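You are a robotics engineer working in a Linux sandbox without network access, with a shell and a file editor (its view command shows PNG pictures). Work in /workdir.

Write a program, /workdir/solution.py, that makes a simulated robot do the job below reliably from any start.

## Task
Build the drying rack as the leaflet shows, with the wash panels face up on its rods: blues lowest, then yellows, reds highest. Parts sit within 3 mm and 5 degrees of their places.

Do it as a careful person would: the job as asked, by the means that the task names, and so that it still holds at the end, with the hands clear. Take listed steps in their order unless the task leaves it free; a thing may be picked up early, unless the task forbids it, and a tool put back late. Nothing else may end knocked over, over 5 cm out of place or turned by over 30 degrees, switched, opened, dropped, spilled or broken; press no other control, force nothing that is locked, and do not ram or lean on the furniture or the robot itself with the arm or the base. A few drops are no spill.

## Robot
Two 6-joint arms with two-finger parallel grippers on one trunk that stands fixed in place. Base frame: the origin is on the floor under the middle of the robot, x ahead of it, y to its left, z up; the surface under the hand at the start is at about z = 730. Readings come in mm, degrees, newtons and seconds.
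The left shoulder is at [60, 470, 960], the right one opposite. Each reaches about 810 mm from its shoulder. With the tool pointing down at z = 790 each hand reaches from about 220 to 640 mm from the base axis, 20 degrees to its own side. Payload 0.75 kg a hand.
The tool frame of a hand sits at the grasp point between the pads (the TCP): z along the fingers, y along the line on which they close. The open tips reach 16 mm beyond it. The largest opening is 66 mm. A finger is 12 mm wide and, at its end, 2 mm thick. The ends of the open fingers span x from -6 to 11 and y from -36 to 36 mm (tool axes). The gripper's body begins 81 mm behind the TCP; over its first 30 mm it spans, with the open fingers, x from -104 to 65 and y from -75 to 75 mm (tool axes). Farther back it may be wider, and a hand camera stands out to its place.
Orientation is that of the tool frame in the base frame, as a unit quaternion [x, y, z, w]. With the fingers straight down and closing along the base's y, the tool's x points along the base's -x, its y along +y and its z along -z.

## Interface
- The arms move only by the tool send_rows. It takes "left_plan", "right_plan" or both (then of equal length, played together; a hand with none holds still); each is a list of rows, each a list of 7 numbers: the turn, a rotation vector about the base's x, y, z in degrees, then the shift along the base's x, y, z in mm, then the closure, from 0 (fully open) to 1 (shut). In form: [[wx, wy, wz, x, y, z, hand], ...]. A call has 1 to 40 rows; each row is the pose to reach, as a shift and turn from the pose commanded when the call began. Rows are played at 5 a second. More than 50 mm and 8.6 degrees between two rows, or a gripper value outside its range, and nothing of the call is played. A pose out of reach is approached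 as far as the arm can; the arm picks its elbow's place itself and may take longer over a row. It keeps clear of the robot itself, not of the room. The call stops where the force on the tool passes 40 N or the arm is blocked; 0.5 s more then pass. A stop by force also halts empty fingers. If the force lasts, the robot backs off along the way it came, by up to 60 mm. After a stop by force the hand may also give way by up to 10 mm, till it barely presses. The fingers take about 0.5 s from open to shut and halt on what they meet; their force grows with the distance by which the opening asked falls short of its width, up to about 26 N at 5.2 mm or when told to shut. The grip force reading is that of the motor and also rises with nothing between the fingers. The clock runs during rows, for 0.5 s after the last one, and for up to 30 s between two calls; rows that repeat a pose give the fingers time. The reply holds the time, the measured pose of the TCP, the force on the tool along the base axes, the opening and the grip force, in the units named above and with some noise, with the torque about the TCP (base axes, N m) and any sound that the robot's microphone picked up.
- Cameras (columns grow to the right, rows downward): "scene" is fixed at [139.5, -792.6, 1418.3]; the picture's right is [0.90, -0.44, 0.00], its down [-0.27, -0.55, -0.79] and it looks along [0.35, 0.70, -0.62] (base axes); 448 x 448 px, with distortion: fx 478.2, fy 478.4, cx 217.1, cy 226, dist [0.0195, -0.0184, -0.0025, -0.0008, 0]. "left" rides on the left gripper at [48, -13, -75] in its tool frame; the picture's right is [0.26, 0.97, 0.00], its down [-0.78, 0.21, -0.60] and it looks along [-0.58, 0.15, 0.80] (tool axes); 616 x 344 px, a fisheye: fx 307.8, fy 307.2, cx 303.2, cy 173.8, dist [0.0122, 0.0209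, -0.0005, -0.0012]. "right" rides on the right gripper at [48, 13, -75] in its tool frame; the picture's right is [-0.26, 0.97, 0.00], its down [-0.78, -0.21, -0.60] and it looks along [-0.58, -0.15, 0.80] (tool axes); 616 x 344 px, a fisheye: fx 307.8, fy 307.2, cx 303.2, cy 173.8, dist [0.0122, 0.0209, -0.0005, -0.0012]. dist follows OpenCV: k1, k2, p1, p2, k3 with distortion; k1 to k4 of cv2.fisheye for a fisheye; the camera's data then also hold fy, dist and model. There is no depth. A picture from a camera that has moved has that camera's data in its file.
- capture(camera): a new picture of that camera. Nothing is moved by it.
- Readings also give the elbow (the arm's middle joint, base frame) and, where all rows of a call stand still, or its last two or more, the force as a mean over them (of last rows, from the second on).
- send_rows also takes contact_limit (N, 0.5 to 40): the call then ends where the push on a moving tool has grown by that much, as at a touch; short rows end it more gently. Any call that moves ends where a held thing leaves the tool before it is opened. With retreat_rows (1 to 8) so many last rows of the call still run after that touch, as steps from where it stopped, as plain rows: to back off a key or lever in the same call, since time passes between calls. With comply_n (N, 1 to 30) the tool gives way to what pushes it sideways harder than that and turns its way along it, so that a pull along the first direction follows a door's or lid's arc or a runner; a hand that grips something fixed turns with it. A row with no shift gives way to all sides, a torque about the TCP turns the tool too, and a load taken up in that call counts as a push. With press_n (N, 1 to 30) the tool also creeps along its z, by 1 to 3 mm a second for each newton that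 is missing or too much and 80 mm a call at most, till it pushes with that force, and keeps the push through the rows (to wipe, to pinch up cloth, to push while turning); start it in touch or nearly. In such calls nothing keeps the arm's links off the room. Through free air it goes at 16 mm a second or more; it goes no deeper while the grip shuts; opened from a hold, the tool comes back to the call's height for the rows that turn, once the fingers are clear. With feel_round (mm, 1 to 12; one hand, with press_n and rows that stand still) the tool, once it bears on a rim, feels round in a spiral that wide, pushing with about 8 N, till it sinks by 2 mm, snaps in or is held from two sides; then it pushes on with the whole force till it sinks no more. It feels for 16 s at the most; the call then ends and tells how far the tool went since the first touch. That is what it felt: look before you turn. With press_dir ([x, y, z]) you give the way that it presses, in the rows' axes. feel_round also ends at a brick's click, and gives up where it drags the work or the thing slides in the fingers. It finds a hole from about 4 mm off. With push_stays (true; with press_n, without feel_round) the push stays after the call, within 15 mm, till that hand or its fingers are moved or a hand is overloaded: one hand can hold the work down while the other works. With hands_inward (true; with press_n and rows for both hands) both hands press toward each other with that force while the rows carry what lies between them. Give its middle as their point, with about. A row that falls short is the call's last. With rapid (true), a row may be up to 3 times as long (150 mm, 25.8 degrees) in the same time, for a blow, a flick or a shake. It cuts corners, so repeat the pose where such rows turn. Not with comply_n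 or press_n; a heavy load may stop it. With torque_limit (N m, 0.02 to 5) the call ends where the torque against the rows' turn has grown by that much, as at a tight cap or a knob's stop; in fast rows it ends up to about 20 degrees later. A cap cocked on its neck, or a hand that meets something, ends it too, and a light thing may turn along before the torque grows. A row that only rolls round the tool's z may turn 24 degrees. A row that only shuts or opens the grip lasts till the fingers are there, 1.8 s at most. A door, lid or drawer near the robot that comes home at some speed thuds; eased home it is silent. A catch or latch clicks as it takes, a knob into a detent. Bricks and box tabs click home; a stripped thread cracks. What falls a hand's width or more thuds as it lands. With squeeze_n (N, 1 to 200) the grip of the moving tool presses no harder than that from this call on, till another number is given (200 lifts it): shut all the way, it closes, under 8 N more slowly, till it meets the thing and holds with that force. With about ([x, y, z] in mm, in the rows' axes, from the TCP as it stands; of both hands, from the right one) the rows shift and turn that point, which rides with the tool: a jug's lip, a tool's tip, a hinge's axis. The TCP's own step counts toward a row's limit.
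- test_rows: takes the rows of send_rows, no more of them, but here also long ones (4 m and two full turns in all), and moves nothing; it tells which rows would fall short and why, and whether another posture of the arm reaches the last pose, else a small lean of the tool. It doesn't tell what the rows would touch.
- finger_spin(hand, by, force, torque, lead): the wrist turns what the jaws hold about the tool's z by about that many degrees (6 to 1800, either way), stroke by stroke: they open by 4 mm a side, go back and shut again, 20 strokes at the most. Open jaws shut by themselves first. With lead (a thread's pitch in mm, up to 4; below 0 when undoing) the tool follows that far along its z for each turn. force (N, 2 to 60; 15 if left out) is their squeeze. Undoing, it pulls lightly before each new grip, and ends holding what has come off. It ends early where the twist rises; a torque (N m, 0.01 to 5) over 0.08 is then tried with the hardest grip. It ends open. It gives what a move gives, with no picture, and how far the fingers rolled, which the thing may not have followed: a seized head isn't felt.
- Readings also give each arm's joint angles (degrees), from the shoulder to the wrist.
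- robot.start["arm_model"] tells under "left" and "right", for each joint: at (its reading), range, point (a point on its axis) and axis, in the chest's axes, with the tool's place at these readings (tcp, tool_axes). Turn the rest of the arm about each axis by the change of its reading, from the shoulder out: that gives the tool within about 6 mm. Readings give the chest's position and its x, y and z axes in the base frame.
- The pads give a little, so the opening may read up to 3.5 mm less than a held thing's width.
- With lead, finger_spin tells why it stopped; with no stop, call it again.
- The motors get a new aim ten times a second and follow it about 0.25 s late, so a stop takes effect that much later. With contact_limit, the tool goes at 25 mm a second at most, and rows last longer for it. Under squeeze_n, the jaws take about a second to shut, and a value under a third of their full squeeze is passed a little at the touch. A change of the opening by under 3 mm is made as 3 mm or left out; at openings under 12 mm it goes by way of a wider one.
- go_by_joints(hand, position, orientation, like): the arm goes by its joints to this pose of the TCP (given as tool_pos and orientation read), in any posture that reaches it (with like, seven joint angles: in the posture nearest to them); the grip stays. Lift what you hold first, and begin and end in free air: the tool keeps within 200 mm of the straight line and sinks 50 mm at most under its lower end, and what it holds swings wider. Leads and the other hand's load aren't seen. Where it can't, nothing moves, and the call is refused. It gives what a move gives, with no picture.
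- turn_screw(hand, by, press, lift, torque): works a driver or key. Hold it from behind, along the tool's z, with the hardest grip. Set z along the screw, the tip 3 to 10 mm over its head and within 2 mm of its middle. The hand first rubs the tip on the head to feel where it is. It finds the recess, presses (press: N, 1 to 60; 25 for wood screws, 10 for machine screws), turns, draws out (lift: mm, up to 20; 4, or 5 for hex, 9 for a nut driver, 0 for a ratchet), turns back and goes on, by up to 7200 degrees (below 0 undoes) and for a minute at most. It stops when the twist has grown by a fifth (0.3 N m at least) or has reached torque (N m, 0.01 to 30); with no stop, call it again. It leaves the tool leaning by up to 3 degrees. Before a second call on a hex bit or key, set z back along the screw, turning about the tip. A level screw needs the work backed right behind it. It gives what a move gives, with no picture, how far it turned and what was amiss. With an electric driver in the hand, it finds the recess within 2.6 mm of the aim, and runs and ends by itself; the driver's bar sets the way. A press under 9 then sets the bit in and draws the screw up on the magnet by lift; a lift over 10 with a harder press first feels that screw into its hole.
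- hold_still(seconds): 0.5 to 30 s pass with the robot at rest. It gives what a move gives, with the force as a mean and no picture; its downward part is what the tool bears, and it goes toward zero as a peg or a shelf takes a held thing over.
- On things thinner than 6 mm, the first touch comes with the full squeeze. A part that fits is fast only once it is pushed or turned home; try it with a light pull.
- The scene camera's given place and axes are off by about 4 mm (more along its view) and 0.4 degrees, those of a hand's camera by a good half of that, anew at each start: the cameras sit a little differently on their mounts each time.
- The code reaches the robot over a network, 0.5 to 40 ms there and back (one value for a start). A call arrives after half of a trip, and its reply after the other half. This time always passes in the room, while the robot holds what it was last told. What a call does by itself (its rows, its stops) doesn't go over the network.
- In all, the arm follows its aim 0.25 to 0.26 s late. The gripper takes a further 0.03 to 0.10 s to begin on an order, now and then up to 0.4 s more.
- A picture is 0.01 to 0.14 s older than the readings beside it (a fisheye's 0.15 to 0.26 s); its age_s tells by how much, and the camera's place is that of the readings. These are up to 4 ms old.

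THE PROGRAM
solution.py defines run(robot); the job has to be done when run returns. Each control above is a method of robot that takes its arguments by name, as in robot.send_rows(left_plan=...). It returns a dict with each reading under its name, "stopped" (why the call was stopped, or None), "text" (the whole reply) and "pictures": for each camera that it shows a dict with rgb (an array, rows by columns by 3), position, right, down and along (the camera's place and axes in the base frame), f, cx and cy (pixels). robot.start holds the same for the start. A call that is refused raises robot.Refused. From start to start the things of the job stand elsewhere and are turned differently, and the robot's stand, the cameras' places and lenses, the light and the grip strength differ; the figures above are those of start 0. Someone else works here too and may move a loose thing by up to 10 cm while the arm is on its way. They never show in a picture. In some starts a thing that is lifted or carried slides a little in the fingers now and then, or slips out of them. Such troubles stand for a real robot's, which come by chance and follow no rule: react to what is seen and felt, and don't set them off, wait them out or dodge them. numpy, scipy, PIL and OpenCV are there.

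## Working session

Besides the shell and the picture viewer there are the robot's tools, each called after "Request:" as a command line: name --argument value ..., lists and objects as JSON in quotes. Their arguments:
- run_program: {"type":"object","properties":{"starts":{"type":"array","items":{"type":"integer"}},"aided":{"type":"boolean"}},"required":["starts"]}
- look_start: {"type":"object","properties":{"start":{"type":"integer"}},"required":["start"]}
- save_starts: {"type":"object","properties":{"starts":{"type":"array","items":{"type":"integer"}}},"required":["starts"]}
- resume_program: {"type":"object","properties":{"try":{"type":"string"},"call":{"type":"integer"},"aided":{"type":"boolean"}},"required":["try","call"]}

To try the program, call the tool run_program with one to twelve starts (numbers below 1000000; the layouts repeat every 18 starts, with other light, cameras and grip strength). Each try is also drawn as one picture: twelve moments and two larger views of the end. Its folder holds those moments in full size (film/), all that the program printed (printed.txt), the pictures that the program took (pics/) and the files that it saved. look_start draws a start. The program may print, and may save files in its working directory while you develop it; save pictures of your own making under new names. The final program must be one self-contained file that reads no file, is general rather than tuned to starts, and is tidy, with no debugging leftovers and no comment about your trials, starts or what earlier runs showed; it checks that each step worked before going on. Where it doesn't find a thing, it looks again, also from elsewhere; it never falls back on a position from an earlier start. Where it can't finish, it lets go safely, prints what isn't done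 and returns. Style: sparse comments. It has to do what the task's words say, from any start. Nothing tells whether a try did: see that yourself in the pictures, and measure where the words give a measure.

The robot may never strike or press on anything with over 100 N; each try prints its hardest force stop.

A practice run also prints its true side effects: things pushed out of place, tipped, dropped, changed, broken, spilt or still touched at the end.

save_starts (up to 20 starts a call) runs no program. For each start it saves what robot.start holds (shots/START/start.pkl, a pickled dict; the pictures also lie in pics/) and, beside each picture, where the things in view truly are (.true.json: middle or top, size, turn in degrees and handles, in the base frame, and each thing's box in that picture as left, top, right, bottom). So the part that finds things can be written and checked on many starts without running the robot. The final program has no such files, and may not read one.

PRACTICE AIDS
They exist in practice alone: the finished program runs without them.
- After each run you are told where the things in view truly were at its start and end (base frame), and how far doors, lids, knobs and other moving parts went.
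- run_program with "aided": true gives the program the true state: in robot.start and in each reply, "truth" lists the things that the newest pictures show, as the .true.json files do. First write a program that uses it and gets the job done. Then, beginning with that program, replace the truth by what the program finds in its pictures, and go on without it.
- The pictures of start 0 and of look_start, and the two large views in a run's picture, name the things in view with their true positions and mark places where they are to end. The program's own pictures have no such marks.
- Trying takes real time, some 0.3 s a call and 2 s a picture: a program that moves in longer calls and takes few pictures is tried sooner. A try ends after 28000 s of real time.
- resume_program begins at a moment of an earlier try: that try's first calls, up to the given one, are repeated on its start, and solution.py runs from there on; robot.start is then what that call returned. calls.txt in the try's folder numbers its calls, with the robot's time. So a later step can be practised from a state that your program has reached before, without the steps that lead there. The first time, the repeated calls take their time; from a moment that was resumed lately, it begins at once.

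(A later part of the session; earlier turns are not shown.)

```bash
cd /workdir && ls && wc -l s/*.py
```

```text
e1.py
e10.py
e11.py
e12.py
e13.py
e14.py
e15.py
e16.py
e17.py
e18.py
e2.py
e3.py
e4.py
e5.py
e6.py
e7.py
e8.py
e9.py
ed.py
lg.sh
lines.py
mk.py
mont.py
o1.txt
o2.txt
off.py
old
oor.py
out.txt
p025.txt
pic.py
pics
rc.py
rp.py
runs
s
s018
s019
s020
s022
s023
s024
s025
s025b
s026
shots
sm.py
solution.py
src
st
start0
t1.py
t10.py
t11.py
t12.py
t13.py
t14.py
t15.py
t16.py
t17.py
t18.py
t19.py
t2.py
t20.py
t21.py
t22.py
t23.py
t24.py
t25.py
t26.py
t27.py
t28.py
t29.py
t3.py
t30.py
t31.py
t32.py
t33.py
t34.py
t35.py
t36.py
t37.py
t38.py
t39.py
t4.py
t40.py
t41.py
t42.py
t43.py
t44.py
t45.py
t46.py
t47.py
t48.py
t49.py
t5.py
t50.py
t51.py
t52.py
t53.py
t54.py
t55.py
t56.py
t57.py
t58.py
t6.py
t60.py
t61.py
t62.py
t63.py
t64.py
t65.py
t66.py
t67.py
t68.py
t69.py
t7.py
t70.py
t71.py
t72.py
t73.py
t74.py
t75.py
t76.py
t77.py
t78.py
t79.py
t8.py
t80.py
t81.py
t82.py
t83.py
t84.py
t85.py
t86.py
t87.py
t88.py
t89.py
t9.py
t90.py
t_carve.py
t_g.py
t_h.py
t_h2.py
t_m.py
v
x2.py
x3.py
x4.py
x5.py
    91 s/a_geo.py
    48 s/b_kin.py
   139 s/c_shapes.py
   237 s/d_view.py
   233 s/e_find.py
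   140 s/f_arm.py
   168 s/g_plan.py
   220 s/h_table.py
   653 s/i_build.py
  1929 total
```

```bash
cd /workdir && cat s/i_build.py
```

```text
# ---------------------------------------------------------------- the job

# Tool poses of the left hand for the first look: x, y, z, yaw, tilt, lean. The right hand mirrors them.
SURVEY = np.array([(340, 140, 970, 0, 0, 0), (420, 120, 930, 0, -18, 0), (430, 150, 930, -60, -5, 0),
                   (400, 70, 910, -10, 20, 15), (330, 170, 920, -90, -15, 0), (300, 60, 920, 20, -20, -15),
                   (320, 280, 920, 0, -22, 0), (480, 260, 920, -10, -20, 0), (400, 280, 920, 65, -5, 0),
                   (460, 440, 920, 0, -18, 0), (310, 460, 930, 10, -10, 10), (480, 430, 920, -75, 10, 0)])
PARK = np.array([300, 330, 970, 0, 0, 0])
# Parts are let go this high above their places: the soft arm would shake the rack if it touched it.
FALL = {SIDE: PEG_HEIGHT + 4.5, CAP: PEG_HEIGHT + 4.5, ROD: NOTCH_DEPTH + 2, PANEL: 4.5}
# The axes along which nothing guides a part, and where to aim next if it misses the pegs.
LOOSE = {SIDE: np.zeros(3), CAP: np.zeros(3), ROD: Y, PANEL: X + Y}
DITHER = np.array([0 * X, 0 * X, 1.5 * X, -1.5 * X, 3 * X, -3 * X])


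def mirrored(arm, row):
    x, y, z, *turn = row * [1, arm.side, 1, arm.side, 1, arm.side]
    return hand_pose((x, y, z), *turn)


class Slot:
    """A place on the rack, in the base's frame."""

    def __init__(self, shape, x, y, z, yaw=0, colour=None, below=None):
        self.shape, self.local, self.colour, self.below = shape, pose((x, y, z), rot(Z * yaw)), colour, below

    def __str__(self):
        x, y, z = self.local[:3, 3]
        where = ('far' if x > 0 else 'near') if self.shape is ROD else 'left' if y > 0 else 'right'
        return f'the {where} {self.colour + " " if self.colour else ""}{self.shape.name}, {z:.0f} mm up'

    def takes(self, part):
        return part.shape is self.shape and part.colour == self.colour

    def miss(self, local):
        """How far a pose in the base's frame is from this place."""
        if self.shape is ROD:
            axis = local[:3, 0] * np.sign(local[1, 0])
            return np.r_[local[:3, 3] - self.local[:3, 3], angle(Y, axis) * unit(np.cross(Y, axis))]
        return min((gap(T, self.local) for T in local @ symmetries(self.shape)), key=lambda d: norm(d[3:]))

    def fits(self, local, leeway):
        miss = self.miss(local)
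        loose = miss[:3] * LOOSE[self.shape]
        return norm(loose) < leeway and norm(miss[:2] - loose[:2]) < 4 and abs(miss[2]) < 2.2 and norm(miss[3:5]) < 2 and abs(miss[5]) < 3.5


def leaflet_steps():
    steps, stacks = [], [None, None]
    for level, colours in enumerate((('ultramarine', 'phthalo'), ('gamboge', 'lemon'), ('scarlet', 'rose'), None)):
        floor = BASE_HEIGHT + level * SIDE_HEIGHT
        stacks = [Slot(SIDE if colours else CAP, 0, y, floor, below=below) for y, below in zip((STACK_Y, -STACK_Y), stacks)]
        steps.append(stacks)
        if colours:
            axis = floor + SIDE_HEIGHT - NOTCH_DEPTH + ROD_RADIUS
            steps.append([Slot(ROD, x, 0, axis, 90) for x in (NOTCH_X, -NOTCH_X)])
            steps.append([Slot(PANEL, 0, y, axis + ROD_RADIUS, colour=c) for y, c in zip((PANEL_Y, -PANEL_Y), colours)])
    return steps


class Stuck(Exception):
    """The job can't go on."""


class Builder:
    def __init__(self, robot):
        self.arms = [Arm(robot, 'left', 1), Arm(robot, 'right', -1)]
        self.table, self.steps = Table(self.arms), leaflet_steps()
        self.slots = [slot for step in self.steps for slot in step]
        self.move, self.lost = None, []

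    # ------------------------------------------------------------ moving

    def outline(self, arm):
        hand = hand_points(round(arm.opening))
        return np.vstack([hand, apply(arm.load.local, arm.load.shape.skin)]) if arm.load else hand

    def above(self, arm, T, margin=Terrain.TRAVEL, points=None):
        """The lowest pose from T upward that keeps this margin."""
        room = self.table.terrain().room(T[None], self.outline(arm) if points is None else points)[0, margin]
        return arm.within_reach(raised(T, max(0, -room)))

    def travel(self, arm, T):
        """Up, across as low as is safe, and down; the other arm makes way first."""
        for other in self.arms:
            if other is not arm and norm(gap(other.meant, mirrored(other, PARK))) > 20:
                self.cross(other, mirrored(other, PARK))
        self.cross(arm, T)

    def cross(self, arm, T):
        start, terrain, points = arm.meant, self.table.terrain(), self.outline(arm)
        for extra in range(0, 200, 10):
            height = max(start[2, 3], T[2, 3]) + extra
            a, b = (arm.within_reach(raised(P, height - P[2, 3])) for P in (start, T))
            path = arm.arc(arm.joints(a), arm.joints(b), 10)
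            if terrain.room(np.array([arm.pose_at(q) for q in path]), points)[:, Terrain.TRAVEL].min() >= 0 or height > 990:
                break
        up = arm.line(start, a, 25) + [arm.joints(a)] if height > start[2, 3] + 3 else []
        down = [path[-1]] + arm.line(b, T, 22) if height > T[2, 3] + 3 else []
        arm.play(up + arm.arc(arm.joints(a), path[-1], 30) + down + [arm.joints(T)] * 2)
        arm.learn()

    # ------------------------------------------------------------ looking

    def survey(self, rows):
        views = []
        for arm in self.arms:
            for row in rows:
                self.travel(arm, self.above(arm, mirrored(arm, row)))
                views.append(self.table.picture(arm))
        return views

    def look_at(self, point, earlier, square_to=None):
        """A picture of this point, from another direction than the earlier views, and square to an axis if one is given."""
        terrain, found, yaws = self.table.terrain(), [], range(-120, 121, 30) if square_to is None else range(-48, 49, 6)
        seen_from = np.array([view.camera()[:3, 3] - point for view in earlier] or [-Z])
        screens = [thing for thing in self.table.things if thing.holder not in self.arms
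                   and not inside(apply(inv(thing.T), point), thing.shape.body, 3).any()]
        for arm in [arm for arm in self.arms if arm.load] or self.arms:
            lens = LENS * [1, arm.side, 1]
            poses = np.array([hand_pose(point, yaw, tilt) @ pose(unit(lens) * far - lens)
                              for yaw, tilt, far in grid(yaws, range(-28, 22, 7), (160, 190, 240, 290))])
            cost = arm.strain(poses) + np.where(terrain.room(poses, self.outline(arm))[:, Terrain.TRAVEL] < 0, np.inf, 0)
            eyes = apply(poses, [lens])[:, 0] - point
            cost += np.maximum(norm(eyes, axis=1), 190 if square_to is None else 0) / 25 + angle(eyes, Z) / 15
            cost += np.maximum(0, 40 - angle(eyes[:, None], seen_from).min(1)) / 3 + norm(poses[:, :3, 3] - arm.T[:3, 3], axis=1) / 200
            cost += 4 * sum(hidden(None, point + X * dx, eyes + point, screens) for dx in (-4, 0, 4))
            cost += 0 if square_to is None else np.abs(angle(eyes, square_to) - 88) / 1.5
            found.append((cost.min(), arm, poses[cost.argmin()]))
        cost, arm, T = min(found, key=lambda entry: entry[0])
        if not np.isfinite(cost):
            return []
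        self.travel(arm, T)
        return [self.look(arm)]

    def look(self, arm):
        view = self.table.picture(arm)
        self.table.align(view)
        log('  look', view.number, arm.name, view.slack, self.table.base.offset[[0, 1, 5]], *['%s%d/%d' % (t.shape.name[0], 100 * s @ c / c.sum(), c.sum()) for t in self.table.things for s, c in [support(t, [view], self.table.things)] if c.sum() > 20])  # dev
        VIEWS.append((view, [(t, t.local, t.holder) for t in self.table.things]))  # dev
        return view

    def take_stock(self):
        table = self.table
        for attempt in range(3):
            views = self.survey(SURVEY + np.array([12, -12, 8, 8, 0, 0]) * attempt)
            if table.calibrate(views):
                break
        else:
            raise Stuck('the base was not found')
        table.find_all(views, False)
        table.refine(views)
        table.find_leaflet(views)
        for arm in self.arms:
            arm.blur = 1.2
        table.find_all(views, False)
        doubtful = []
        for _ in range(3):
            for point in doubtful:
                views += self.look_at(point, views[-2:])
            doubtful = table.find_all(views, True)
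        table.name_panels(views)
        table.note_stands()

    def search(self, shape, point):
        """Looks for a missing part at this point, then around it, then everywhere; says whether it turned up."""
        table, views, places = self.table, [], [point, point, point]
        log('search', shape.name, point)  # dev
        for turn, radius in enumerate((150, 230, 230, 1000)):
            area = np.clip(point[:2] + [[-radius], [radius]], *table.area())
            for place in places if turn < 3 else []:
                views += self.look_at(place, views)
            views += self.survey(SURVEY) if turn == 3 else []
            if turn == 1:
                for part in self.near(point, loose_only=True):
                    if self.seen(part, views) is False:
                        self.lose(part)
            count = len(table.things)
            places = table.find(shape, views, area, True) if views else []
            SEARCHES.append((len(REC), shape, area, list(views), [(t.shape, t.T) for t in table.things[:count]]))  # dev
            found = table.things[count:]
            for part in found:
                table.name_panels(views)
                neighbours = dict.fromkeys(self.near(point) + self.near(part.middle))
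                self.inspect(part, [other for other in neighbours if other is not part], views[-3:])
            if any(part in table.things for part in found):
                return True
            places += [point * [1, 1, 0] + Z * MAT_Z + rot(Z * (a + 45 * turn)) @ X * 90 for a in (0, 120, 240)]
        return False

    def near(self, point, loose_only=False):
        """The parts around a point that a falling thing may have hit."""
        exposed = [] if loose_only else self.exposed()
        return [part for part in self.table.things[2:] if (part in exposed or not self.slot_of(part))
                and norm((apply(part.T, part.shape.skin) - point)[:, :2], axis=1).min() < 80]

    def lose(self, part):
        self.table.things.remove(part)
        self.lost.append((part.shape, part.middle))

    def seen(self, part, views):
        """Refits a part if the views bear it out; None if they show too little of it."""
        start, things, offset = part.local, self.table.things, 0
        if part.shape is ROD and part.holder:
            centred = shifted(start, -Y * start[1, 3])
            offset = rod_offset(part.holder.T @ centred, views, [thing for thing in things if thing is not part])
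            fit(part, [start if offset is None else centred @ pose(X * offset)], IN_NOTCH, views, things)
        elif fit(part, [start], RESTING, views, things).min() < 0.65:
            starts = [shifted(start, d) for d in grid((0, -4, 4), (0, -4, 4), [0])]
            fit(part, starts + (on_pegs(start) if part in self.table.rack() else []), RESTING, views, things)
        if part.shape is CAP and len(views) > 1 and not self.slot_of(part):
            fit_roll(part, views, things)
        verdict = True if part.shape is ROD and part.holder and self.table.pinned(part) else borne_out([part], views, things)
        verdict = None if verdict and offset is None else verdict
        log('  seen', part.shape.name, verdict, 100 * support(part, views, things)[0], support(part, views, things)[1], gap(part.local, start), part.local[:3, 3])  # dev
        if not verdict:
            part.local = start
        elif not part.holder:
            self.table.lift_out(part)
        return verdict

    def check_base(self, views):
        """Finds the base again if it has been moved; says whether it was in its place."""
        table, fresh = self.table, []
        if borne_out(table.rack(), views, table.things) is not False:
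            return True
        log('base amiss')  # dev
        for turn in range(6):
            fresh += self.look_at(table.base.middle + rot(Z * 72 * turn) @ X * 70 * (turn > 0), fresh)
            if turn and table.find_base(fresh, table.rack() if turn < 4 else [table.base]):
                return False
        raise Stuck('the base was lost')

    def inspect(self, part, neighbours=(), views=()):
        """Checks where a part is and that its neighbours have stayed, from more sides while there is doubt."""
        table, views, doubtful = self.table, list(views), [part, *neighbours]
        for turn in range(3):
            first, earlier = doubtful[0], list(views)
            if first.shape is ROD:
                for outward in (-first.T[:3, 0], first.T[:3, 0]):
                    views += self.look_at(first.middle + outward * 103, earlier, outward)
            else:
                views += self.look_at(first.middle, earlier)
            if not self.check_base(views):
                views = self.look_at(first.middle, [])
            if part.holder:
                table.align_to_rack(views, first)
            verdicts = {other: self.seen(other, views) for other in doubtful}
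            doubtful = [other for other, verdict in verdicts.items()
                        if verdict is False or not self.slot_of(other) and (other.holder and turn == 0 or other.shape is CAP and len(views) < 2)
                        or verdict is None and (other is part or other.shape is ROD and part.shape in (PANEL, ROD))]
            if not doubtful:
                return
        for other in doubtful:
            if verdicts[other] is False:
                self.lose(other)

    def measure_load(self, move, view):
        """Refits the held part, which may have slid down or swung between the pads; says whether it is still held well."""
        part, things, clear = move.part, self.table.things, True
        if part.shape is ROD:
            return True
        start, (down, doubt) = part.local, move.play()
        shares = fit(part, [move.held], doubt, [view], things, (4, 3, 2))
        if shares[support(part, [view], things)[1] > 12].min(initial=1) < 0.72:
            starts = [shifted(about(PADS, Y * pitch) @ move.held, down * drop)
                      for drop, pitch in grid(range(0, 19 if part.shape is SIDE else 10, 3), (0, -5, 5, -11, 11))]
            shares = fit(part, [start, part.local] + starts, doubt, [view], things, (7, 5, 4, 3, 2))
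            if borne_out([part], [view], things) is not True:
                part.local, clear = start, part.shape is not SIDE
        log('  in hand', 100 * shares, support(part, [view], self.table.things)[1], gap(move.arm.T @ part.local, move.arm.T @ move.held), move.sag(move.held), clear)  # dev
        return clear and move.sag(move.held) < 4.5

    def steady(self, move):
        """Whether the held part has stayed where it was in the fingers."""
        if move.part.shape is ROD or move.alarms > 3:
< truncated lines 277-380 >
...d(tool, 5), 4, steady) and arm.settle(tool, tolerance, steady) and steady()

    def set_down(self, move, tool):
        arm = move.arm
        if not self.hover(move, self.above(arm, tool, Terrain.SWAY), 1.5):
            return False
        arm.slide(self.above(arm, tool, Terrain.TOUCH, hand_points(round(arm.opening) + 8)), 5)
        return True

    def put_back(self, move):
        move.alarms = np.inf
        self.set_down(move, move.origin[0])
        self.release(move.arm, move.grasp.opening)
        move.part.set(move.origin[1])
        self.inspect(move.part)

    def drop_onto_pegs(self, move, T):
        """Lets the part fall between barely opened fingers; takes it up again if it has stayed on the pegs."""
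        arm, part = move.arm, move.part
        arm.grip(move.grasp.width + 4.5, 4)
        view, before = self.look(arm), part.T
        starts = [T] + on_pegs(raised(before, gap(T, before)[2]))
        fit(part, [inv(arm.T) @ start for start in starts], (1.5, 1, 1, 1, 1, 1), [view], self.table.things, (7, 5, 4, 3, 2))
        log('  caged', gap(part.T, T), 100 * support(part, [view], self.table.things)[0], support(part, [view], self.table.things)[1])  # dev
        if gap(part.T, T)[2] < 3:
            return True
        stands = part.T
        arm.slide(raised(arm.meant, gap(stands, before)[2]), 3)
        part.local = inv(arm.T) @ stands
        return not self.lift(move)

    def put(self, move):
        """Brings the held part to its slot, or to a berth: on the way, or if it won't go in."""
        arm, part, shape, misses = move.arm, move.part, move.part.shape, 0
        while True:
            move.slot = move.slot if misses < len(DITHER) and not move.rolled() else None
            self.travel(arm, self.above(arm, self.destination(move)[0] @ pose(SIGHT * -100)))
            view = self.look(arm)
            if not self.measure_load(move, view) and move.may_put_back:
                return self.put_back(move)
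            self.check_base([view])
            tool, T, final = self.destination(move)
            if not final:
                if self.set_down(move, raised(tool, FALL[PANEL] * (T[2, 3] > MAT_Z + SIDE_HEIGHT))):
                    break
                continue
            # A panel runs on a little the way that tilted fingers point.
            lead = 1.2 * tool[:3, 2] / tool[2, 2] * (X + Y) if shape is PANEL else DITHER[misses] * (shape is not ROD)
            tool = shifted(tool, lead + Z * FALL[shape])
            if self.hover(move, tool, 0.65):
                log('  put', gap(part.T, T))  # dev
                if norm(gap(tool, arm.T)[:3]) < 3 and (LOOSE[shape].any() or self.drop_onto_pegs(move, T)):
                    T = shifted(T, (gap(part.T, T)[:3] - lead) * LOOSE[shape])
                    break
                misses += 1
        self.release(arm, move.grasp.opening)
        neighbours = self.exposed() if final else []
        part.set(T, self.table.base if final else None)
        part.leeway, part.tries = LEEWAY[shape] - max(0, 0.5 - 0.2 * part.tries), part.tries + final
        self.inspect(part, [other for other in neighbours if other is not part])
        log('  placed', move.slot.miss(inv(self.table.base.T) @ part.T) if final else part.middle)  # dev

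    def push_pose(self, rod, end, narrow):
        """The best cost, arm and pose from which an opening finger brings this end of a rod to its place."""
        target, found = rod.holder.T @ pose(rod.local[:3, 3] * [1, 0, 1] + end * ROD.high[0] * Y), []
        turns = np.array([pose(R=rot(-Y * tilt) @ rot(-X * end * lean) @ DOWN) for tilt, lean in grid(span(-10, 50, 10), span(26, 46, 5))])
        for arm, distance in itertools.product(self.arms, (15, 10, 6)):
            opening = min(round(narrow + 2.3 * (abs(rod.local[1, 3]) + distance)), 56)
            poses = target @ turns @ pose(Z * 1.5 - TIP + end * (opening / 2 + 2) * Y)
            cost = awkwardness(arm, poses @ pose(end * 4 * Y), opening - 8, self.table.terrain(rod)) + 30 / distance
            found.append((cost.min(), arm, poses[cost.argmin()]))
        return min(found, key=lambda entry: entry[0])

    def push_rod(self, rod, slot):
        """Slides a rod back along its notches with the back of an opening finger, which is steadier than the arm."""
        base, narrow = self.table.base, 13
        offset = slot.miss(inv(base.T) @ rod.T)[1]
        rod.set(base.T @ shifted(slot.local, Y * offset), base)
        end = np.sign(offset)
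        cost, arm, T = self.push_pose(rod, end, narrow)
        log('push', str(slot), offset, cost, arm.name)  # dev
        if not np.isfinite(cost) or rod.tries > 8:
            rod.leeway = 2.7
            return False
        hover, arm.asked, rod.tries = self.above(arm, T, Terrain.SWAY, hand_points(narrow)), narrow, rod.tries + 1
        self.travel(arm, self.above(arm, hover, points=hand_points(WIDE)))
        reached = self.reach_down(arm, hover, T, 0.8)
        if reached:
            self.look(arm)
            shut, wide = end * apply(inv(base.T) @ arm.T, TIP - end * np.outer([2, 2 + WIDE / 2], Y))[:, 1] - ROD.high[0] - arm.overrun
            for short in np.arange(int(abs(offset) / 1.4), -1, -1) * 3.2:
                arm.grip(WIDE * shut / (shut - wide) - short, 2)
            log('  pushed', arm.asked, arm.opening, gap(arm.T, T))  # dev
            rod.local = slot.local
        self.release(arm, narrow)
        self.inspect(rod, [part for part in self.exposed() if part.shape in (ROD, PANEL) and part is not rod])
        arm.overrun -= reached * np.clip(0.6 * end * rod.local[1, 3], -1, 1.5)
        log('  rod at', rod.local[1, 3])  # dev
        return True

    def recover(self, arm, move):
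        """After a stop: puts down what is still held, or finds what has fallen and checks what it may have hit."""
        part, table = arm.load, self.table
        if part and arm.opening > move.grasp.width - 5:
            arm.slide(arm.within_reach(raised(arm.T, 30)), 8)
        else:
            self.release(arm, max(arm.opening, 30))
        if move and move.arm.load:
            self.put(move)
        elif part:
            floor = np.median(table.terrain(part).under(apply(part.T, part.shape.skin))[:, 0])
            part.set(raised(part.T, floor + 10 - part.middle[2]))
            self.lose(part)

    # ------------------------------------------------------------ deciding

    def slot_of(self, part):
        local = inv(self.table.base.T) @ part.T
        return next((slot for slot in self.slots if slot.takes(part) and slot.fits(local, part.leeway)), None)

    def filled(self):
        """The parts that sit in their slots, by slot."""
        slots = {self.slot_of(part): part for part in self.table.things[2:] if part.holder not in self.arms}
        return {slot: slots[slot] for slot in self.slots if slot in slots}

    def exposed(self):
        return list(self.filled().values())[-4:]

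    def goal(self, slot):
        below = self.filled().get(slot.below)
        return below.T @ pose(Z * SIDE_HEIGHT) if below else self.table.base.T @ slot.local

    def plan(self, parts, slot, with_berths, start):
        table, shape, berths = self.table, parts[0].shape, []
        terrain = table.terrain(parts[0] if slot and len(parts) == 1 else None)
        tipping = shape is CAP and start[2, 2] < 0.7
        if with_berths:
            yaws = range(-60, 61, 15) if shape is PANEL else range(0, 360, 30) if tipping else range(0, 180, 15)
            # To tip a cap the hand leans so far that its body has room only beside the mat.
            berths += table.berths(shape, terrain, bool(slot), UPRIGHT, yaws, tipping)
            if shape is SIDE or tipping:
                lying = table.berths(shape, terrain, bool(slot), LYING, range(0, 360, 30), tipping)
                berths += [(T, penalty + 40 * tipping) for T, penalty in lying[::2 - tipping]]
            if slot and shape is PANEL:
                berths += table.perches(slot.local[2, 3], terrain)
            berths += [(self.goal(other), 0) for step in self.steps if slot in step and shape is ROD
                       for other in step if other is not slot and other not in self.filled()]
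        berths = [(T, penalty) for T, penalty in berths if slot or norm((T - start)[:2, 3]) > 110]
        if not berths and not slot:
            raise Stuck('no free place on the mat')
        return Plan(self.arms, shape, self.goal(slot) if slot else None, berths, terrain, tipping)

    def next_move(self, step):
        """The slot to work on and the parts that may go there; a stray part on the rack goes first."""
        table, filled = self.table, self.filled()
        for slot, part in filled.items():
            part.set(table.base.T @ nudged(slot.local, slot.miss(inv(table.base.T) @ part.T) * [1, 1, 0, 0, 0, 1]), table.base)
            part.leeway = max(part.leeway, LEEWAY[part.shape])
        due = self.slots[:self.slots.index(step[-1]) + 1]
        strays = [part for part in table.things[2:] if table.on_rack(part) and self.slot_of(part) not in due]
        waiting = [slot for slot in step if slot not in filled]
        if strays:
            part = max(strays, key=lambda part: part.middle[2])
            free = [slot for slot in waiting if slot.takes(part) and not any(
                inside(apply(inv(self.goal(slot)) @ other.T, other.shape.skin), slot.shape.body, 2).any()
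                for other in strays if other is not part)]
            return min(free, key=lambda slot: norm(self.goal(slot)[:3, 3] - part.middle), default=None), [part]
        slot = waiting[0]
        taken = [filled.get(other) for other in self.slots[:self.slots.index(slot)]]
        return slot, [part for part in table.things[2:] if slot.takes(part) and part not in taken]

    def choose(self, slot, parts, avoid):
        """The easiest move, if any, that brings one of these parts toward the slot, or with no slot out of the way."""
        parts = [part for part in parts if not self.table.pinned(part)]
        if not parts:
            return None
        if parts[0].shape is CAP:
            parts = [part for part in parts if part.T[2, 2] > 0.7] or parts
        for berths in (False, True) if slot else (True,):
            plan = self.plan(parts, slot, berths, parts[0].T)
            # The parts nearest to the rack go first, to leave room around it.
            cost, move = min((plan.pick(part, self.table.terrain(part), avoid) for part in parts),
                             key=lambda entry: entry[0] + min(norm(entry[1].part.middle - self.table.base.middle), 270) / 25)
            if cost < 16:
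                break
        move.slot = slot
        log('plan', str(slot), cost, move.direct, move.arm.name, 'from', move.part.middle, 'grasp', gap(move.grasp.pose, pose(R=DOWN)), move.grasp.opening)  # dev
        return move if np.isfinite(cost) else None

    def make_room(self, parts, avoid):
        """A move that clears away something that hems these parts in."""
        movable = [other for other in self.table.things[2:] if not self.slot_of(other)] + self.exposed()[-1:]
        points = np.vstack([apply(part.T, part.shape.skin) for part in parts])
        distances = {other: norm(apply(other.T, other.shape.skin)[:, None] - points, axis=2).min()
                     for other in movable if other not in parts}
        for other in sorted(distances, key=distances.get)[:3]:
            if distances[other] < 60 and (move := self.choose(None, [other], avoid)):
                return move
        raise Stuck(f'a {parts[0].shape.name} is out of reach')

    def advance(self, step, avoid):
        """Finds what is missing, or else makes one move."""
        if self.lost:
            shape, point = self.lost[0]
            if len(self.table.parts(shape)) < PARTS[shape] and not (self.search(shape, point) or self.search(shape, point + 30 * X)):
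                raise Stuck(f'a {shape.name} was lost')
            del self.lost[0]
            return
        for rod, slot in itertools.product(self.table.parts(ROD), self.slots):
            slid = slot.takes(rod) and slot not in self.filled() and slot.fits(inv(self.table.base.T) @ rod.T, 12)
            if slid and (self.push_rod(rod, slot) or slot in self.filled()):
                return
        slot, parts = self.next_move(step)
        if not parts:
            if not self.search(slot.shape, self.table.base.middle):
                raise Stuck(f'a {slot.shape.name} was not found')
            return
        move = self.move = self.choose(slot, parts, avoid) or self.make_room(parts, avoid)
        avoid.append((move.arm, move.grasp))
        if not self.pick(move):
            return
        view, move.may_put_back = self.look(move.arm), len(avoid) < 4
        held_well = self.measure_load(move, view) and self.measure_shift(move, view) < 6 and not move.rolled()
        if move.may_put_back and not held_well:
            self.put_back(move)
        else:
            self.put(move)
            if norm(move.part.T[:3, 3] - move.origin[1][:3, 3]) > 8:
                avoid.clear()

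    def build(self):
        self.take_stock()
        rounds, avoid, stopped, unchecked = {}, [], None, [step for step in self.steps if step[0].shape is ROD]
        while (step := next((step for step in self.steps if not self.filled().keys() >= set(step)), None)) or unchecked:
            current = (step or unchecked[0])[0]
            rounds[current] = rounds.get(current, 0) + 1
            if rounds[current] > 30:
                raise Stuck('the parts would not sit')
            try:
                if stopped:
                    self.recover(stopped, self.move)
                    stopped = None
                elif step:
                    self.advance(step, avoid)
                else:
                    # The rods slide easily, so they are measured once more at the end.
                    first, *others = [self.filled()[slot] for slot in unchecked.pop(0)]
                    self.inspect(first, others)
            except Halted as halt:
                stopped = halt.arm

    def finish(self):
        """Puts back what is still held, and takes the hands away."""
        for arm in self.arms:
            for attempt in range(3):
                try:
                    if arm.load and arm.opening > 3:
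                        self.put_back(self.move)
                    if arm.load:
                        self.release(arm, self.move.grasp.opening)
                    self.cross(arm, mirrored(arm, PARK))
                    break
                except Halted:
                    continue


def run(robot):
    builder = Builder(robot)
    try:
        builder.build()
    except (Stuck, Halted, robot.Refused) as reason:
        filled = builder.filled() if builder.table.base else {}
        print(f'Stopped: {reason}. Not in place:', '; '.join(str(slot) for slot in builder.slots if slot not in filled))
    builder.finish()
```

```bash
cd /workdir && sed -n 274,384p s/i_build.py
```

```text
    def steady(self, move):
        """Whether the held part has stayed where it was in the fingers."""
        if move.part.shape is ROD or move.alarms > 3:
            return True
        before = move.part.local
        self.measure_load(move, self.table.picture(move.arm))
        slid, move.part.local = move.sag(before) > 2.5, before
        move.alarms += slid
        if slid: log('  SLID')  # dev
        return not slid

    def measure_shift(self, move, view):
        """How far the part sits along the fingers from where it was meant to: it may have been moved just before the grip."""
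        part, things = move.part, self.table.things
        if part.shape is ROD:
            return 0
        start, plain = part.local, evidence(part, [view], things)
        starts = [move.held @ pose(X * (apply(inv(move.held), PADS)[0, 0] - x)) for x in span(part.shape.low[0], part.shape.high[0], 4)]
        shares = fit(part, [start] + starts, move.play(2)[1], [view], things, (4, 3, 2))
        shift = (inv(move.held) @ part.local)[0, 3]
        log('  scan', shift, evidence(part, [view], things) - plain, 100 * shares)  # dev
        if evidence(part, [view], things) < plain + min(5 + abs(shift) / 2, 10) or shares.min() < 0.48:
            part.local, shift = start, 0
        move.held, move.origin = move.held @ pose(X * shift), (move.origin[0], move.origin[1] @ pose(X * shift))
        return abs(shift)

    # ------------------------------------------------------------ handling

    def pick(self, move):
        arm, part, grasp = move.arm, move.part, move.grasp
        part.local = part.local @ move.symmetry
        self.travel(arm, self.above(arm, raised(part.T @ move.lean @ grasp.pose @ pose(Z * -25), 40)))
        before, view = part.T, self.look(arm)
        if not self.seen(part, [view]):
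            self.inspect(part)
        if part not in self.table.things or norm(gap(part.T, before)) > 4:
            return False
        T = raised(part.T @ move.lean @ grasp.pose, -grasp.press)
        arm.asked = grasp.opening
        top = apply(part.T, part.shape.body.reshape(-1, 3))[:, 2].max()
        hover = raised(T, max(self.above(arm, T, Terrain.SWAY, hand_points(grasp.opening))[2, 3] - T[2, 3], top + 3 - apply(T, TIP)[0, 2]))
        self.travel(arm, raised(hover, 15))
        if self.reach_down(arm, hover, T, grasp.leeway):
            move.origin = arm.T, part.T
            if self.lift(move):
                return True
        self.release(arm, grasp.opening)
        return False

    def lift(self, move):
        """Shuts the fingers and lifts the part, if it is between them."""
        arm, part, grasp = move.arm, move.part, move.grasp
        arm.grip(0, 5)
        log('  gripped', arm.opening, gap(part.T @ grasp.pose, arm.T))  # dev
        if not -4.5 < arm.opening - grasp.width < 2:
            return False
        # The pads centre the part and square it to the hand.
        contact = grasp.contact
        nominal = inv(grasp.pose) @ contact
        shift = gap(inv(arm.T) @ part.T @ contact, nominal) * [1, 0, 1, 0, 1, 0]
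        move.held = nudged(nominal, shift) @ inv(contact)
        part.holder, part.local, arm.load = arm, move.held, part
        arm.slide(arm.within_reach(raised(arm.T, 30)), 8)
        return True

    def reach_down(self, arm, hover, T, tolerance):
        """Lowers the open fingers to T; says whether they got there."""
        lead = np.zeros(3)
        for attempt in range(4):
            arm.settle(shifted(hover, lead * [1, 1, 0]), 1.3 * tolerance)
            arm.slide(shifted(T, lead), 6)
            miss = gap(T, arm.T)[:3]
            log('  down', gap(T, arm.T))  # dev
            if norm(miss) < tolerance * (2.7 + 0.3 * attempt):
                return True
            lead = np.clip(lead + 0.7 * miss, -4, 4)
            arm.slide(hover, 8)
            if norm(miss) > 8:
                break
        return False

    def release(self, arm, opening):
        part, arm.load = arm.load, None
        if part:
            part.set(part.T)
            part.since = self.table.pictures + 1
        arm.grip(opening, 4)
        if abs(arm.T[2, 1]) > 0.75:
            arm.slide(arm.meant @ pose(Z * -20), 4)
        arm.slide(arm.within_reach(raised(arm.meant, 28)), 8)
        self.cross(arm, self.above(arm, arm.meant, points=hand_points(WIDE)))
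        arm.asked = WIDE

    def destination(self, move):
        """The tool's pose at the held part's next place, that place, and whether it is its slot."""
        for berths in (False, True) if move.slot else (True,):
            cost, release, T, final = self.plan([move.part], move.slot, berths, move.origin[1]).put(move)
            if cost < (25 if move.direct else 9):
                break
        log('  to', final, cost, T[:3, 3])  # dev
        return (release @ inv(move.part.local), T, final) if np.isfinite(cost) else (*move.origin, False)

    def hover(self, move, tool, tolerance):
        """Settles at a pose, after a trial a little higher up, unless the held part slides."""
        arm, steady = move.arm, functools.partial(self.steady, move)
        self.travel(arm, raised(tool, 20))
        return arm.settle(raised(tool, 5), 4, steady) and arm.settle(tool, tolerance, steady) and steady()

    def set_down(self, move, tool):
        arm = move.arm
        if not self.hover(move, self.above(arm, tool, Terrain.SWAY), 1.5):
```

```bash
cd /workdir && cat s/f_arm.py && sed -n 95,168p s/g_plan.py
```

```text
# ---------------------------------------------------------------- the arms

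WIDE = 66.0
LAG = np.array([0.25, 0.55, 0.45, 0.15, 0.2, 0.15])
SWING = np.array([1.0, 2.5, 2.0, 1.2, 1.2, 1.2])


class Halted(Exception):
    """A move was stopped before its end."""

    def __init__(self, arm, reason):
        super().__init__(reason)
        self.arm = arm


class Arm:
    """One arm. All poses are true ones: the readings as corrected by the pictures."""

    def __init__(self, robot, name, side):
        self.robot, self.name, self.side = robot, name, side
        self.chain = Chain(robot.start['arm_model'][name], robot.start['chest position'])
        # Errors of the six joints, of the shoulder's place and of the camera's mount.
        self.error, self.offset = np.zeros(15), np.zeros(15)
        self.doubt = np.repeat([1, 2.5, 4, 2, 0.25], [3, 3, 2, 4, 3])
        self.slack, self.blur, self.asked, self.overrun = np.zeros(6), 3.0, WIDE, 0.3
        self.load = None
        self.note(robot.start)
        self.restart()

    def note(self, reply):
        R = Rotation.from_quat(reply[self.name + '_orientation']).as_matrix()
        self.q = self.chain.solve(pose(reply[self.name + '_tool_pos'], R))
        self.opening = reply[self.name + '_opening']

    def nudge(self, d):
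        self.error = self.error + d

    def calibrated(self, q):
        return shifted(self.chain.forward(q + self.error[:6]), self.error[6:9])

    def mount_error(self):
        return pose(self.error[9:12], rot(self.error[12:]))

    def pose_at(self, q):
        return nudged(self.calibrated(q), self.slack)

    @property
    def T(self):
        return self.pose_at(self.q)

    @property
    def meant(self):
        return self.pose_at(self.goal)

    def joints(self, T):
        T = shifted(T, -self.slack[:3] - self.error[6:9])
        T[..., :3, :3] = rot(-self.slack[3:]) @ T[..., :3, :3]
        return self.chain.solve(T) - self.error[:6]

    def strain(self, T):
        """The cost of holding the tool at these poses; infinite out of reach."""
        q, stretch = self.joints(T), norm(self.chain.wrist(shifted(T, -self.error[6:9])), axis=-1)
        room = np.minimum(q - self.chain.range[:, 0], self.chain.range[:, 1] - q).min(-1)
        fine = (room > 3) & (stretch < self.chain.reach - 8) & (stretch > 230) & (q[..., 4] > 12)
        cost = (np.maximum(stretch - 540, 0) / 32) ** 2 + (angle(T[..., :3, 2], -Z) / 25) ** 2
        cost += (q[..., 3] / 90) ** 2 + (np.maximum(30 - q[..., 4], 0) / 14) ** 2 + np.abs(q[..., 5] / 130) ** 3
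        return np.where(fine, cost, np.inf)

    def within_reach(self, T):
        wrist = self.chain.wrist(shifted(T, -self.error[6:9]))
        spare = np.sqrt((self.chain.reach - 10) ** 2 - wrist[2] ** 2) - norm(wrist[:2])
        return shifted(T, unit(wrist * [1, 1, 0]) * min(spare, 0))

    def line(self, A, B, step):
        d = gap(B, A)
        count = int(max(norm(d[:3]), 5 * norm(d[3:])) / step) + 1
        return [self.joints(nudged(A, d * (k + 1) / count)) for k in range(count)]

    def arc(self, a, b, step):
        coarse = [self.chain.forward(q) for q in np.linspace(a, b, 7)]
        d = np.array([gap(A, B) for A, B in zip(coarse, coarse[1:])])
        length = 6 * max(norm(d[:, :3], axis=1).max(), 5 * norm(d[:, 3:], axis=1).max())
        return list(np.linspace(a, b, int(max(length, 4 * np.abs(b - a).max()) / step) + 2)[1:])

    def play(self, path):
        """Goes through the joint targets, leading each joint by its friction."""
        aims, origin = [], self.aim
        for q in path:
            self.way = np.where(np.abs(q - self.goal) > 0.01, np.sign(q - self.goal), self.way)
            last, self.goal, self.aim = self.aim, q, self.chain.forward(q + LAG * self.way)
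            step = gap(self.aim, last)
            count = int(max(norm(step[:3]) / 48, norm(step[3:]) / 8.3)) + 1
            aims += [nudged(last, step * (k + 1) / count) for k in range(count)]
        for start in range(0, len(aims), 40):
            rows = [[*np.roll(gap(aim, origin), 3).tolist(), 1 - self.asked / WIDE] for aim in aims[start:start + 40]]
            reply = self.robot.send_rows(**{self.name + '_plan': rows})
            self.note(reply)
            origin = aims[start + len(rows) - 1]
            if reply['stopped']:
                self.restart()
                raise Halted(self, reply['stopped'])

    def restart(self):
        """Takes the command to be where the arm is."""
        self.goal, self.aim, self.way = self.q, self.chain.forward(self.q), np.zeros(6)

    def learn(self, share=1.0):
        """After a move through free air: leads the next ones by what this one missed, and returns that."""
        miss = gap(self.meant, self.T)
        self.aim = nudged(self.aim, -share * miss)
        if norm(miss) > 25:
            self.restart()
        return miss

    def slide(self, T, step):
        self.play(self.line(self.meant, T, step) + [self.joints(T)])

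    def settle(self, T, tolerance, safe=lambda: True):
        """Comes down to a pose with every joint sliding, while that is safe and until they happen to stick close to it."""
        q = self.joints(T)
        travel = self.joints(raised(T, -15)) - q
        start = q - np.where(travel < -0.01, -1, 1) * np.maximum(np.abs(travel), SWING)
        start -= travel * max(0, 1 - (self.pose_at(start) - T)[2, 3] / 15)
        held_up = 0
        for attempt in range(10):
            if not safe():
                return False
            self.play(self.arc(self.goal, start, 15) + list(np.linspace(start, q, 7)) + [q] * 2)
            miss = self.learn(1 / min(attempt + 1, 3))
            log('  settle', miss)  # dev
            held_up = held_up + 1 if miss[2] < -2.5 or norm(miss) > 10 else 0
            if norm(miss * [1, 1, 0.25, 0.5, 0.5, 1]) < tolerance * (1 + attempt / 8) or held_up == 3:
                break
        return True

    def grip(self, opening, rows):
        self.asked = float(np.clip(opening, 0, WIDE))
        self.play([self.goal] * rows)


    With no goal, any berth will do from which the part can be taken again.
    With tipping, a cap is let go on one edge, to fall onto its next face.
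    """

    def __init__(self, arms, shape, goal, berths, terrain, tipping):
        self.shape, self.terrain = shape, terrain
        self.holds = list(itertools.product(arms, grasps(shape)))
        self.places, penalties = map(np.array, zip(*([] if goal is None else [(goal, 0)]) + berths))
        self.is_goal = (np.arange(len(penalties)) == 0) & (goal is not None)
        self.own = np.array([grasp.cost + 4 for _, grasp in self.holds])
        # A panel may fall the last few millimetres onto the mat, where the finger tips have no room.
        self.drops = 8.0 * ((self.places[:, 2:3, 3:] < MAT_Z + 1) & (shape is PANEL))
        self.releases = np.array([raised(T @ about((0, -8, CAP_HEIGHT * (T[2, 2] < 0.5)), X * 33), 0.7) if tipping and not final else T
                                  for T, final in zip(self.places, self.is_goal)])
        picks = self.costs(self.places, terrain).min(1)
        puts = self.costs(raised(self.releases, self.drops[:, 0]), terrain).min(1) if tipping or self.drops.any() else picks.copy()
        puts[np.ix_(self.is_goal, [not grasp.seats for _, grasp in self.holds])] = np.inf
        self.remaining = penalties + picks.min(1) if goal is None or tipping else np.where(self.is_goal, 0, np.inf)
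        for _ in range(4):
            ways = puts + self.remaining[:, None]
            self.onward, self.direct = ways.min(0), self.is_goal[ways.argmin(0)]
            self.remaining = np.minimum(self.remaining, (picks + self.own + self.onward).min(1) + penalties)

    def costs(self, poses, terrain):
        """By pose, symmetry and hold."""
        alike = poses[:, None] @ symmetries(self.shape)
        return np.stack([awkwardness(arm, alike @ grasp.pose, grasp.opening, terrain) for arm, grasp in self.holds], -1)

    def pick(self, part, terrain, avoid):
        """The cost of the whole way for this part, and the move to begin with."""
        # Beside something tall the hand may lean away from it: a narrow part turns with the closing pads.
        pivot = Z * self.holds[0][1].contact[2, 3]
        leans = np.array([0] if self.shape is PANEL else [0, 12, -12, 22, -22, 32, -32])
        poses = np.array([raised(part.T @ about(pivot, X * lean), abs(lean) / 7) for lean in leans])
        total = self.costs(poses, terrain) + self.own + self.onward + [avoid.count(hold) * 4 for hold in self.holds]
        total[1:] += np.abs(leans[1:, None, None]) / 3 + [6 if grasp.seats else np.inf for _, grasp in self.holds]
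        k, s, h = np.unravel_index(total.argmin(), total.shape)
        symmetry = symmetries(self.shape)[s]
        return total[k, s, h], Move(part, *self.holds[h], symmetry, inv(part.T @ symmetry) @ poses[k] @ symmetry, self.direct[h])

    def put(self, move):
        """The remaining cost for the part in the hand, where it is let go and comes to rest, and whether that is the goal."""
        alike = self.releases[:, None] @ symmetries(self.shape)
        # The planned grasp stands in where the part has shifted in the fingers and just misses every place.
        actual, planned = (awkwardness(move.arm, raised(alike @ grasp, self.drops), move.grasp.opening, self.terrain)
                           for grasp in (inv(move.part.local), move.grasp.pose))
        total = np.minimum(actual, planned + 15) + self.remaining[:, None]
        total[self.is_goal] += 0 if move.grasp.seats else np.inf
        p, s = np.unravel_index(total.argmin(), total.shape)
        return total[p, s], alike[p, s], self.places[p] @ symmetries(self.shape)[s], self.is_goal[p]


class Move:
    """One part's way from a grip to a release."""

    def __init__(self, part, arm, grasp, symmetry, lean, direct):
        self.part, self.arm, self.grasp, self.symmetry, self.lean, self.direct = part, arm, grasp, symmetry, lean, direct
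        self.slot = self.origin = self.held = None
        self.may_put_back, self.alarms = True, 0

    def sag(self, before):
        """How much lower some point of the held part hangs than at an earlier pose in the hand."""
        return ((apply(before, self.part.shape.skin) - apply(self.part.local, self.part.shape.skin)) @ self.arm.T[2, :3]).max()

    def rolled(self):
        """Whether the grip's width tells that a cap lies on another face than it seemed to."""
        return self.part.shape is CAP and (self.arm.opening > 16) != (self.grasp.width > 16)

    def play(self, lengthwise=0.4):
        """The way that the held part may slide down between the pads, and the doubt about its pose."""
        down, lever = unit(-self.arm.T[2, :3] * [1, 0, 1]), self.part.local[:3, 3] - PADS
        return down, np.array([np.r_[shift, 0, 0, 0] for shift in (3 * down, lengthwise * np.cross(Y, down), 0.3 * Y)]
                              + [np.r_[np.radians(np.cross(turn, lever)), turn] for turn in (3 * Y, 0.6 * X, 0.6 * Z)])
```

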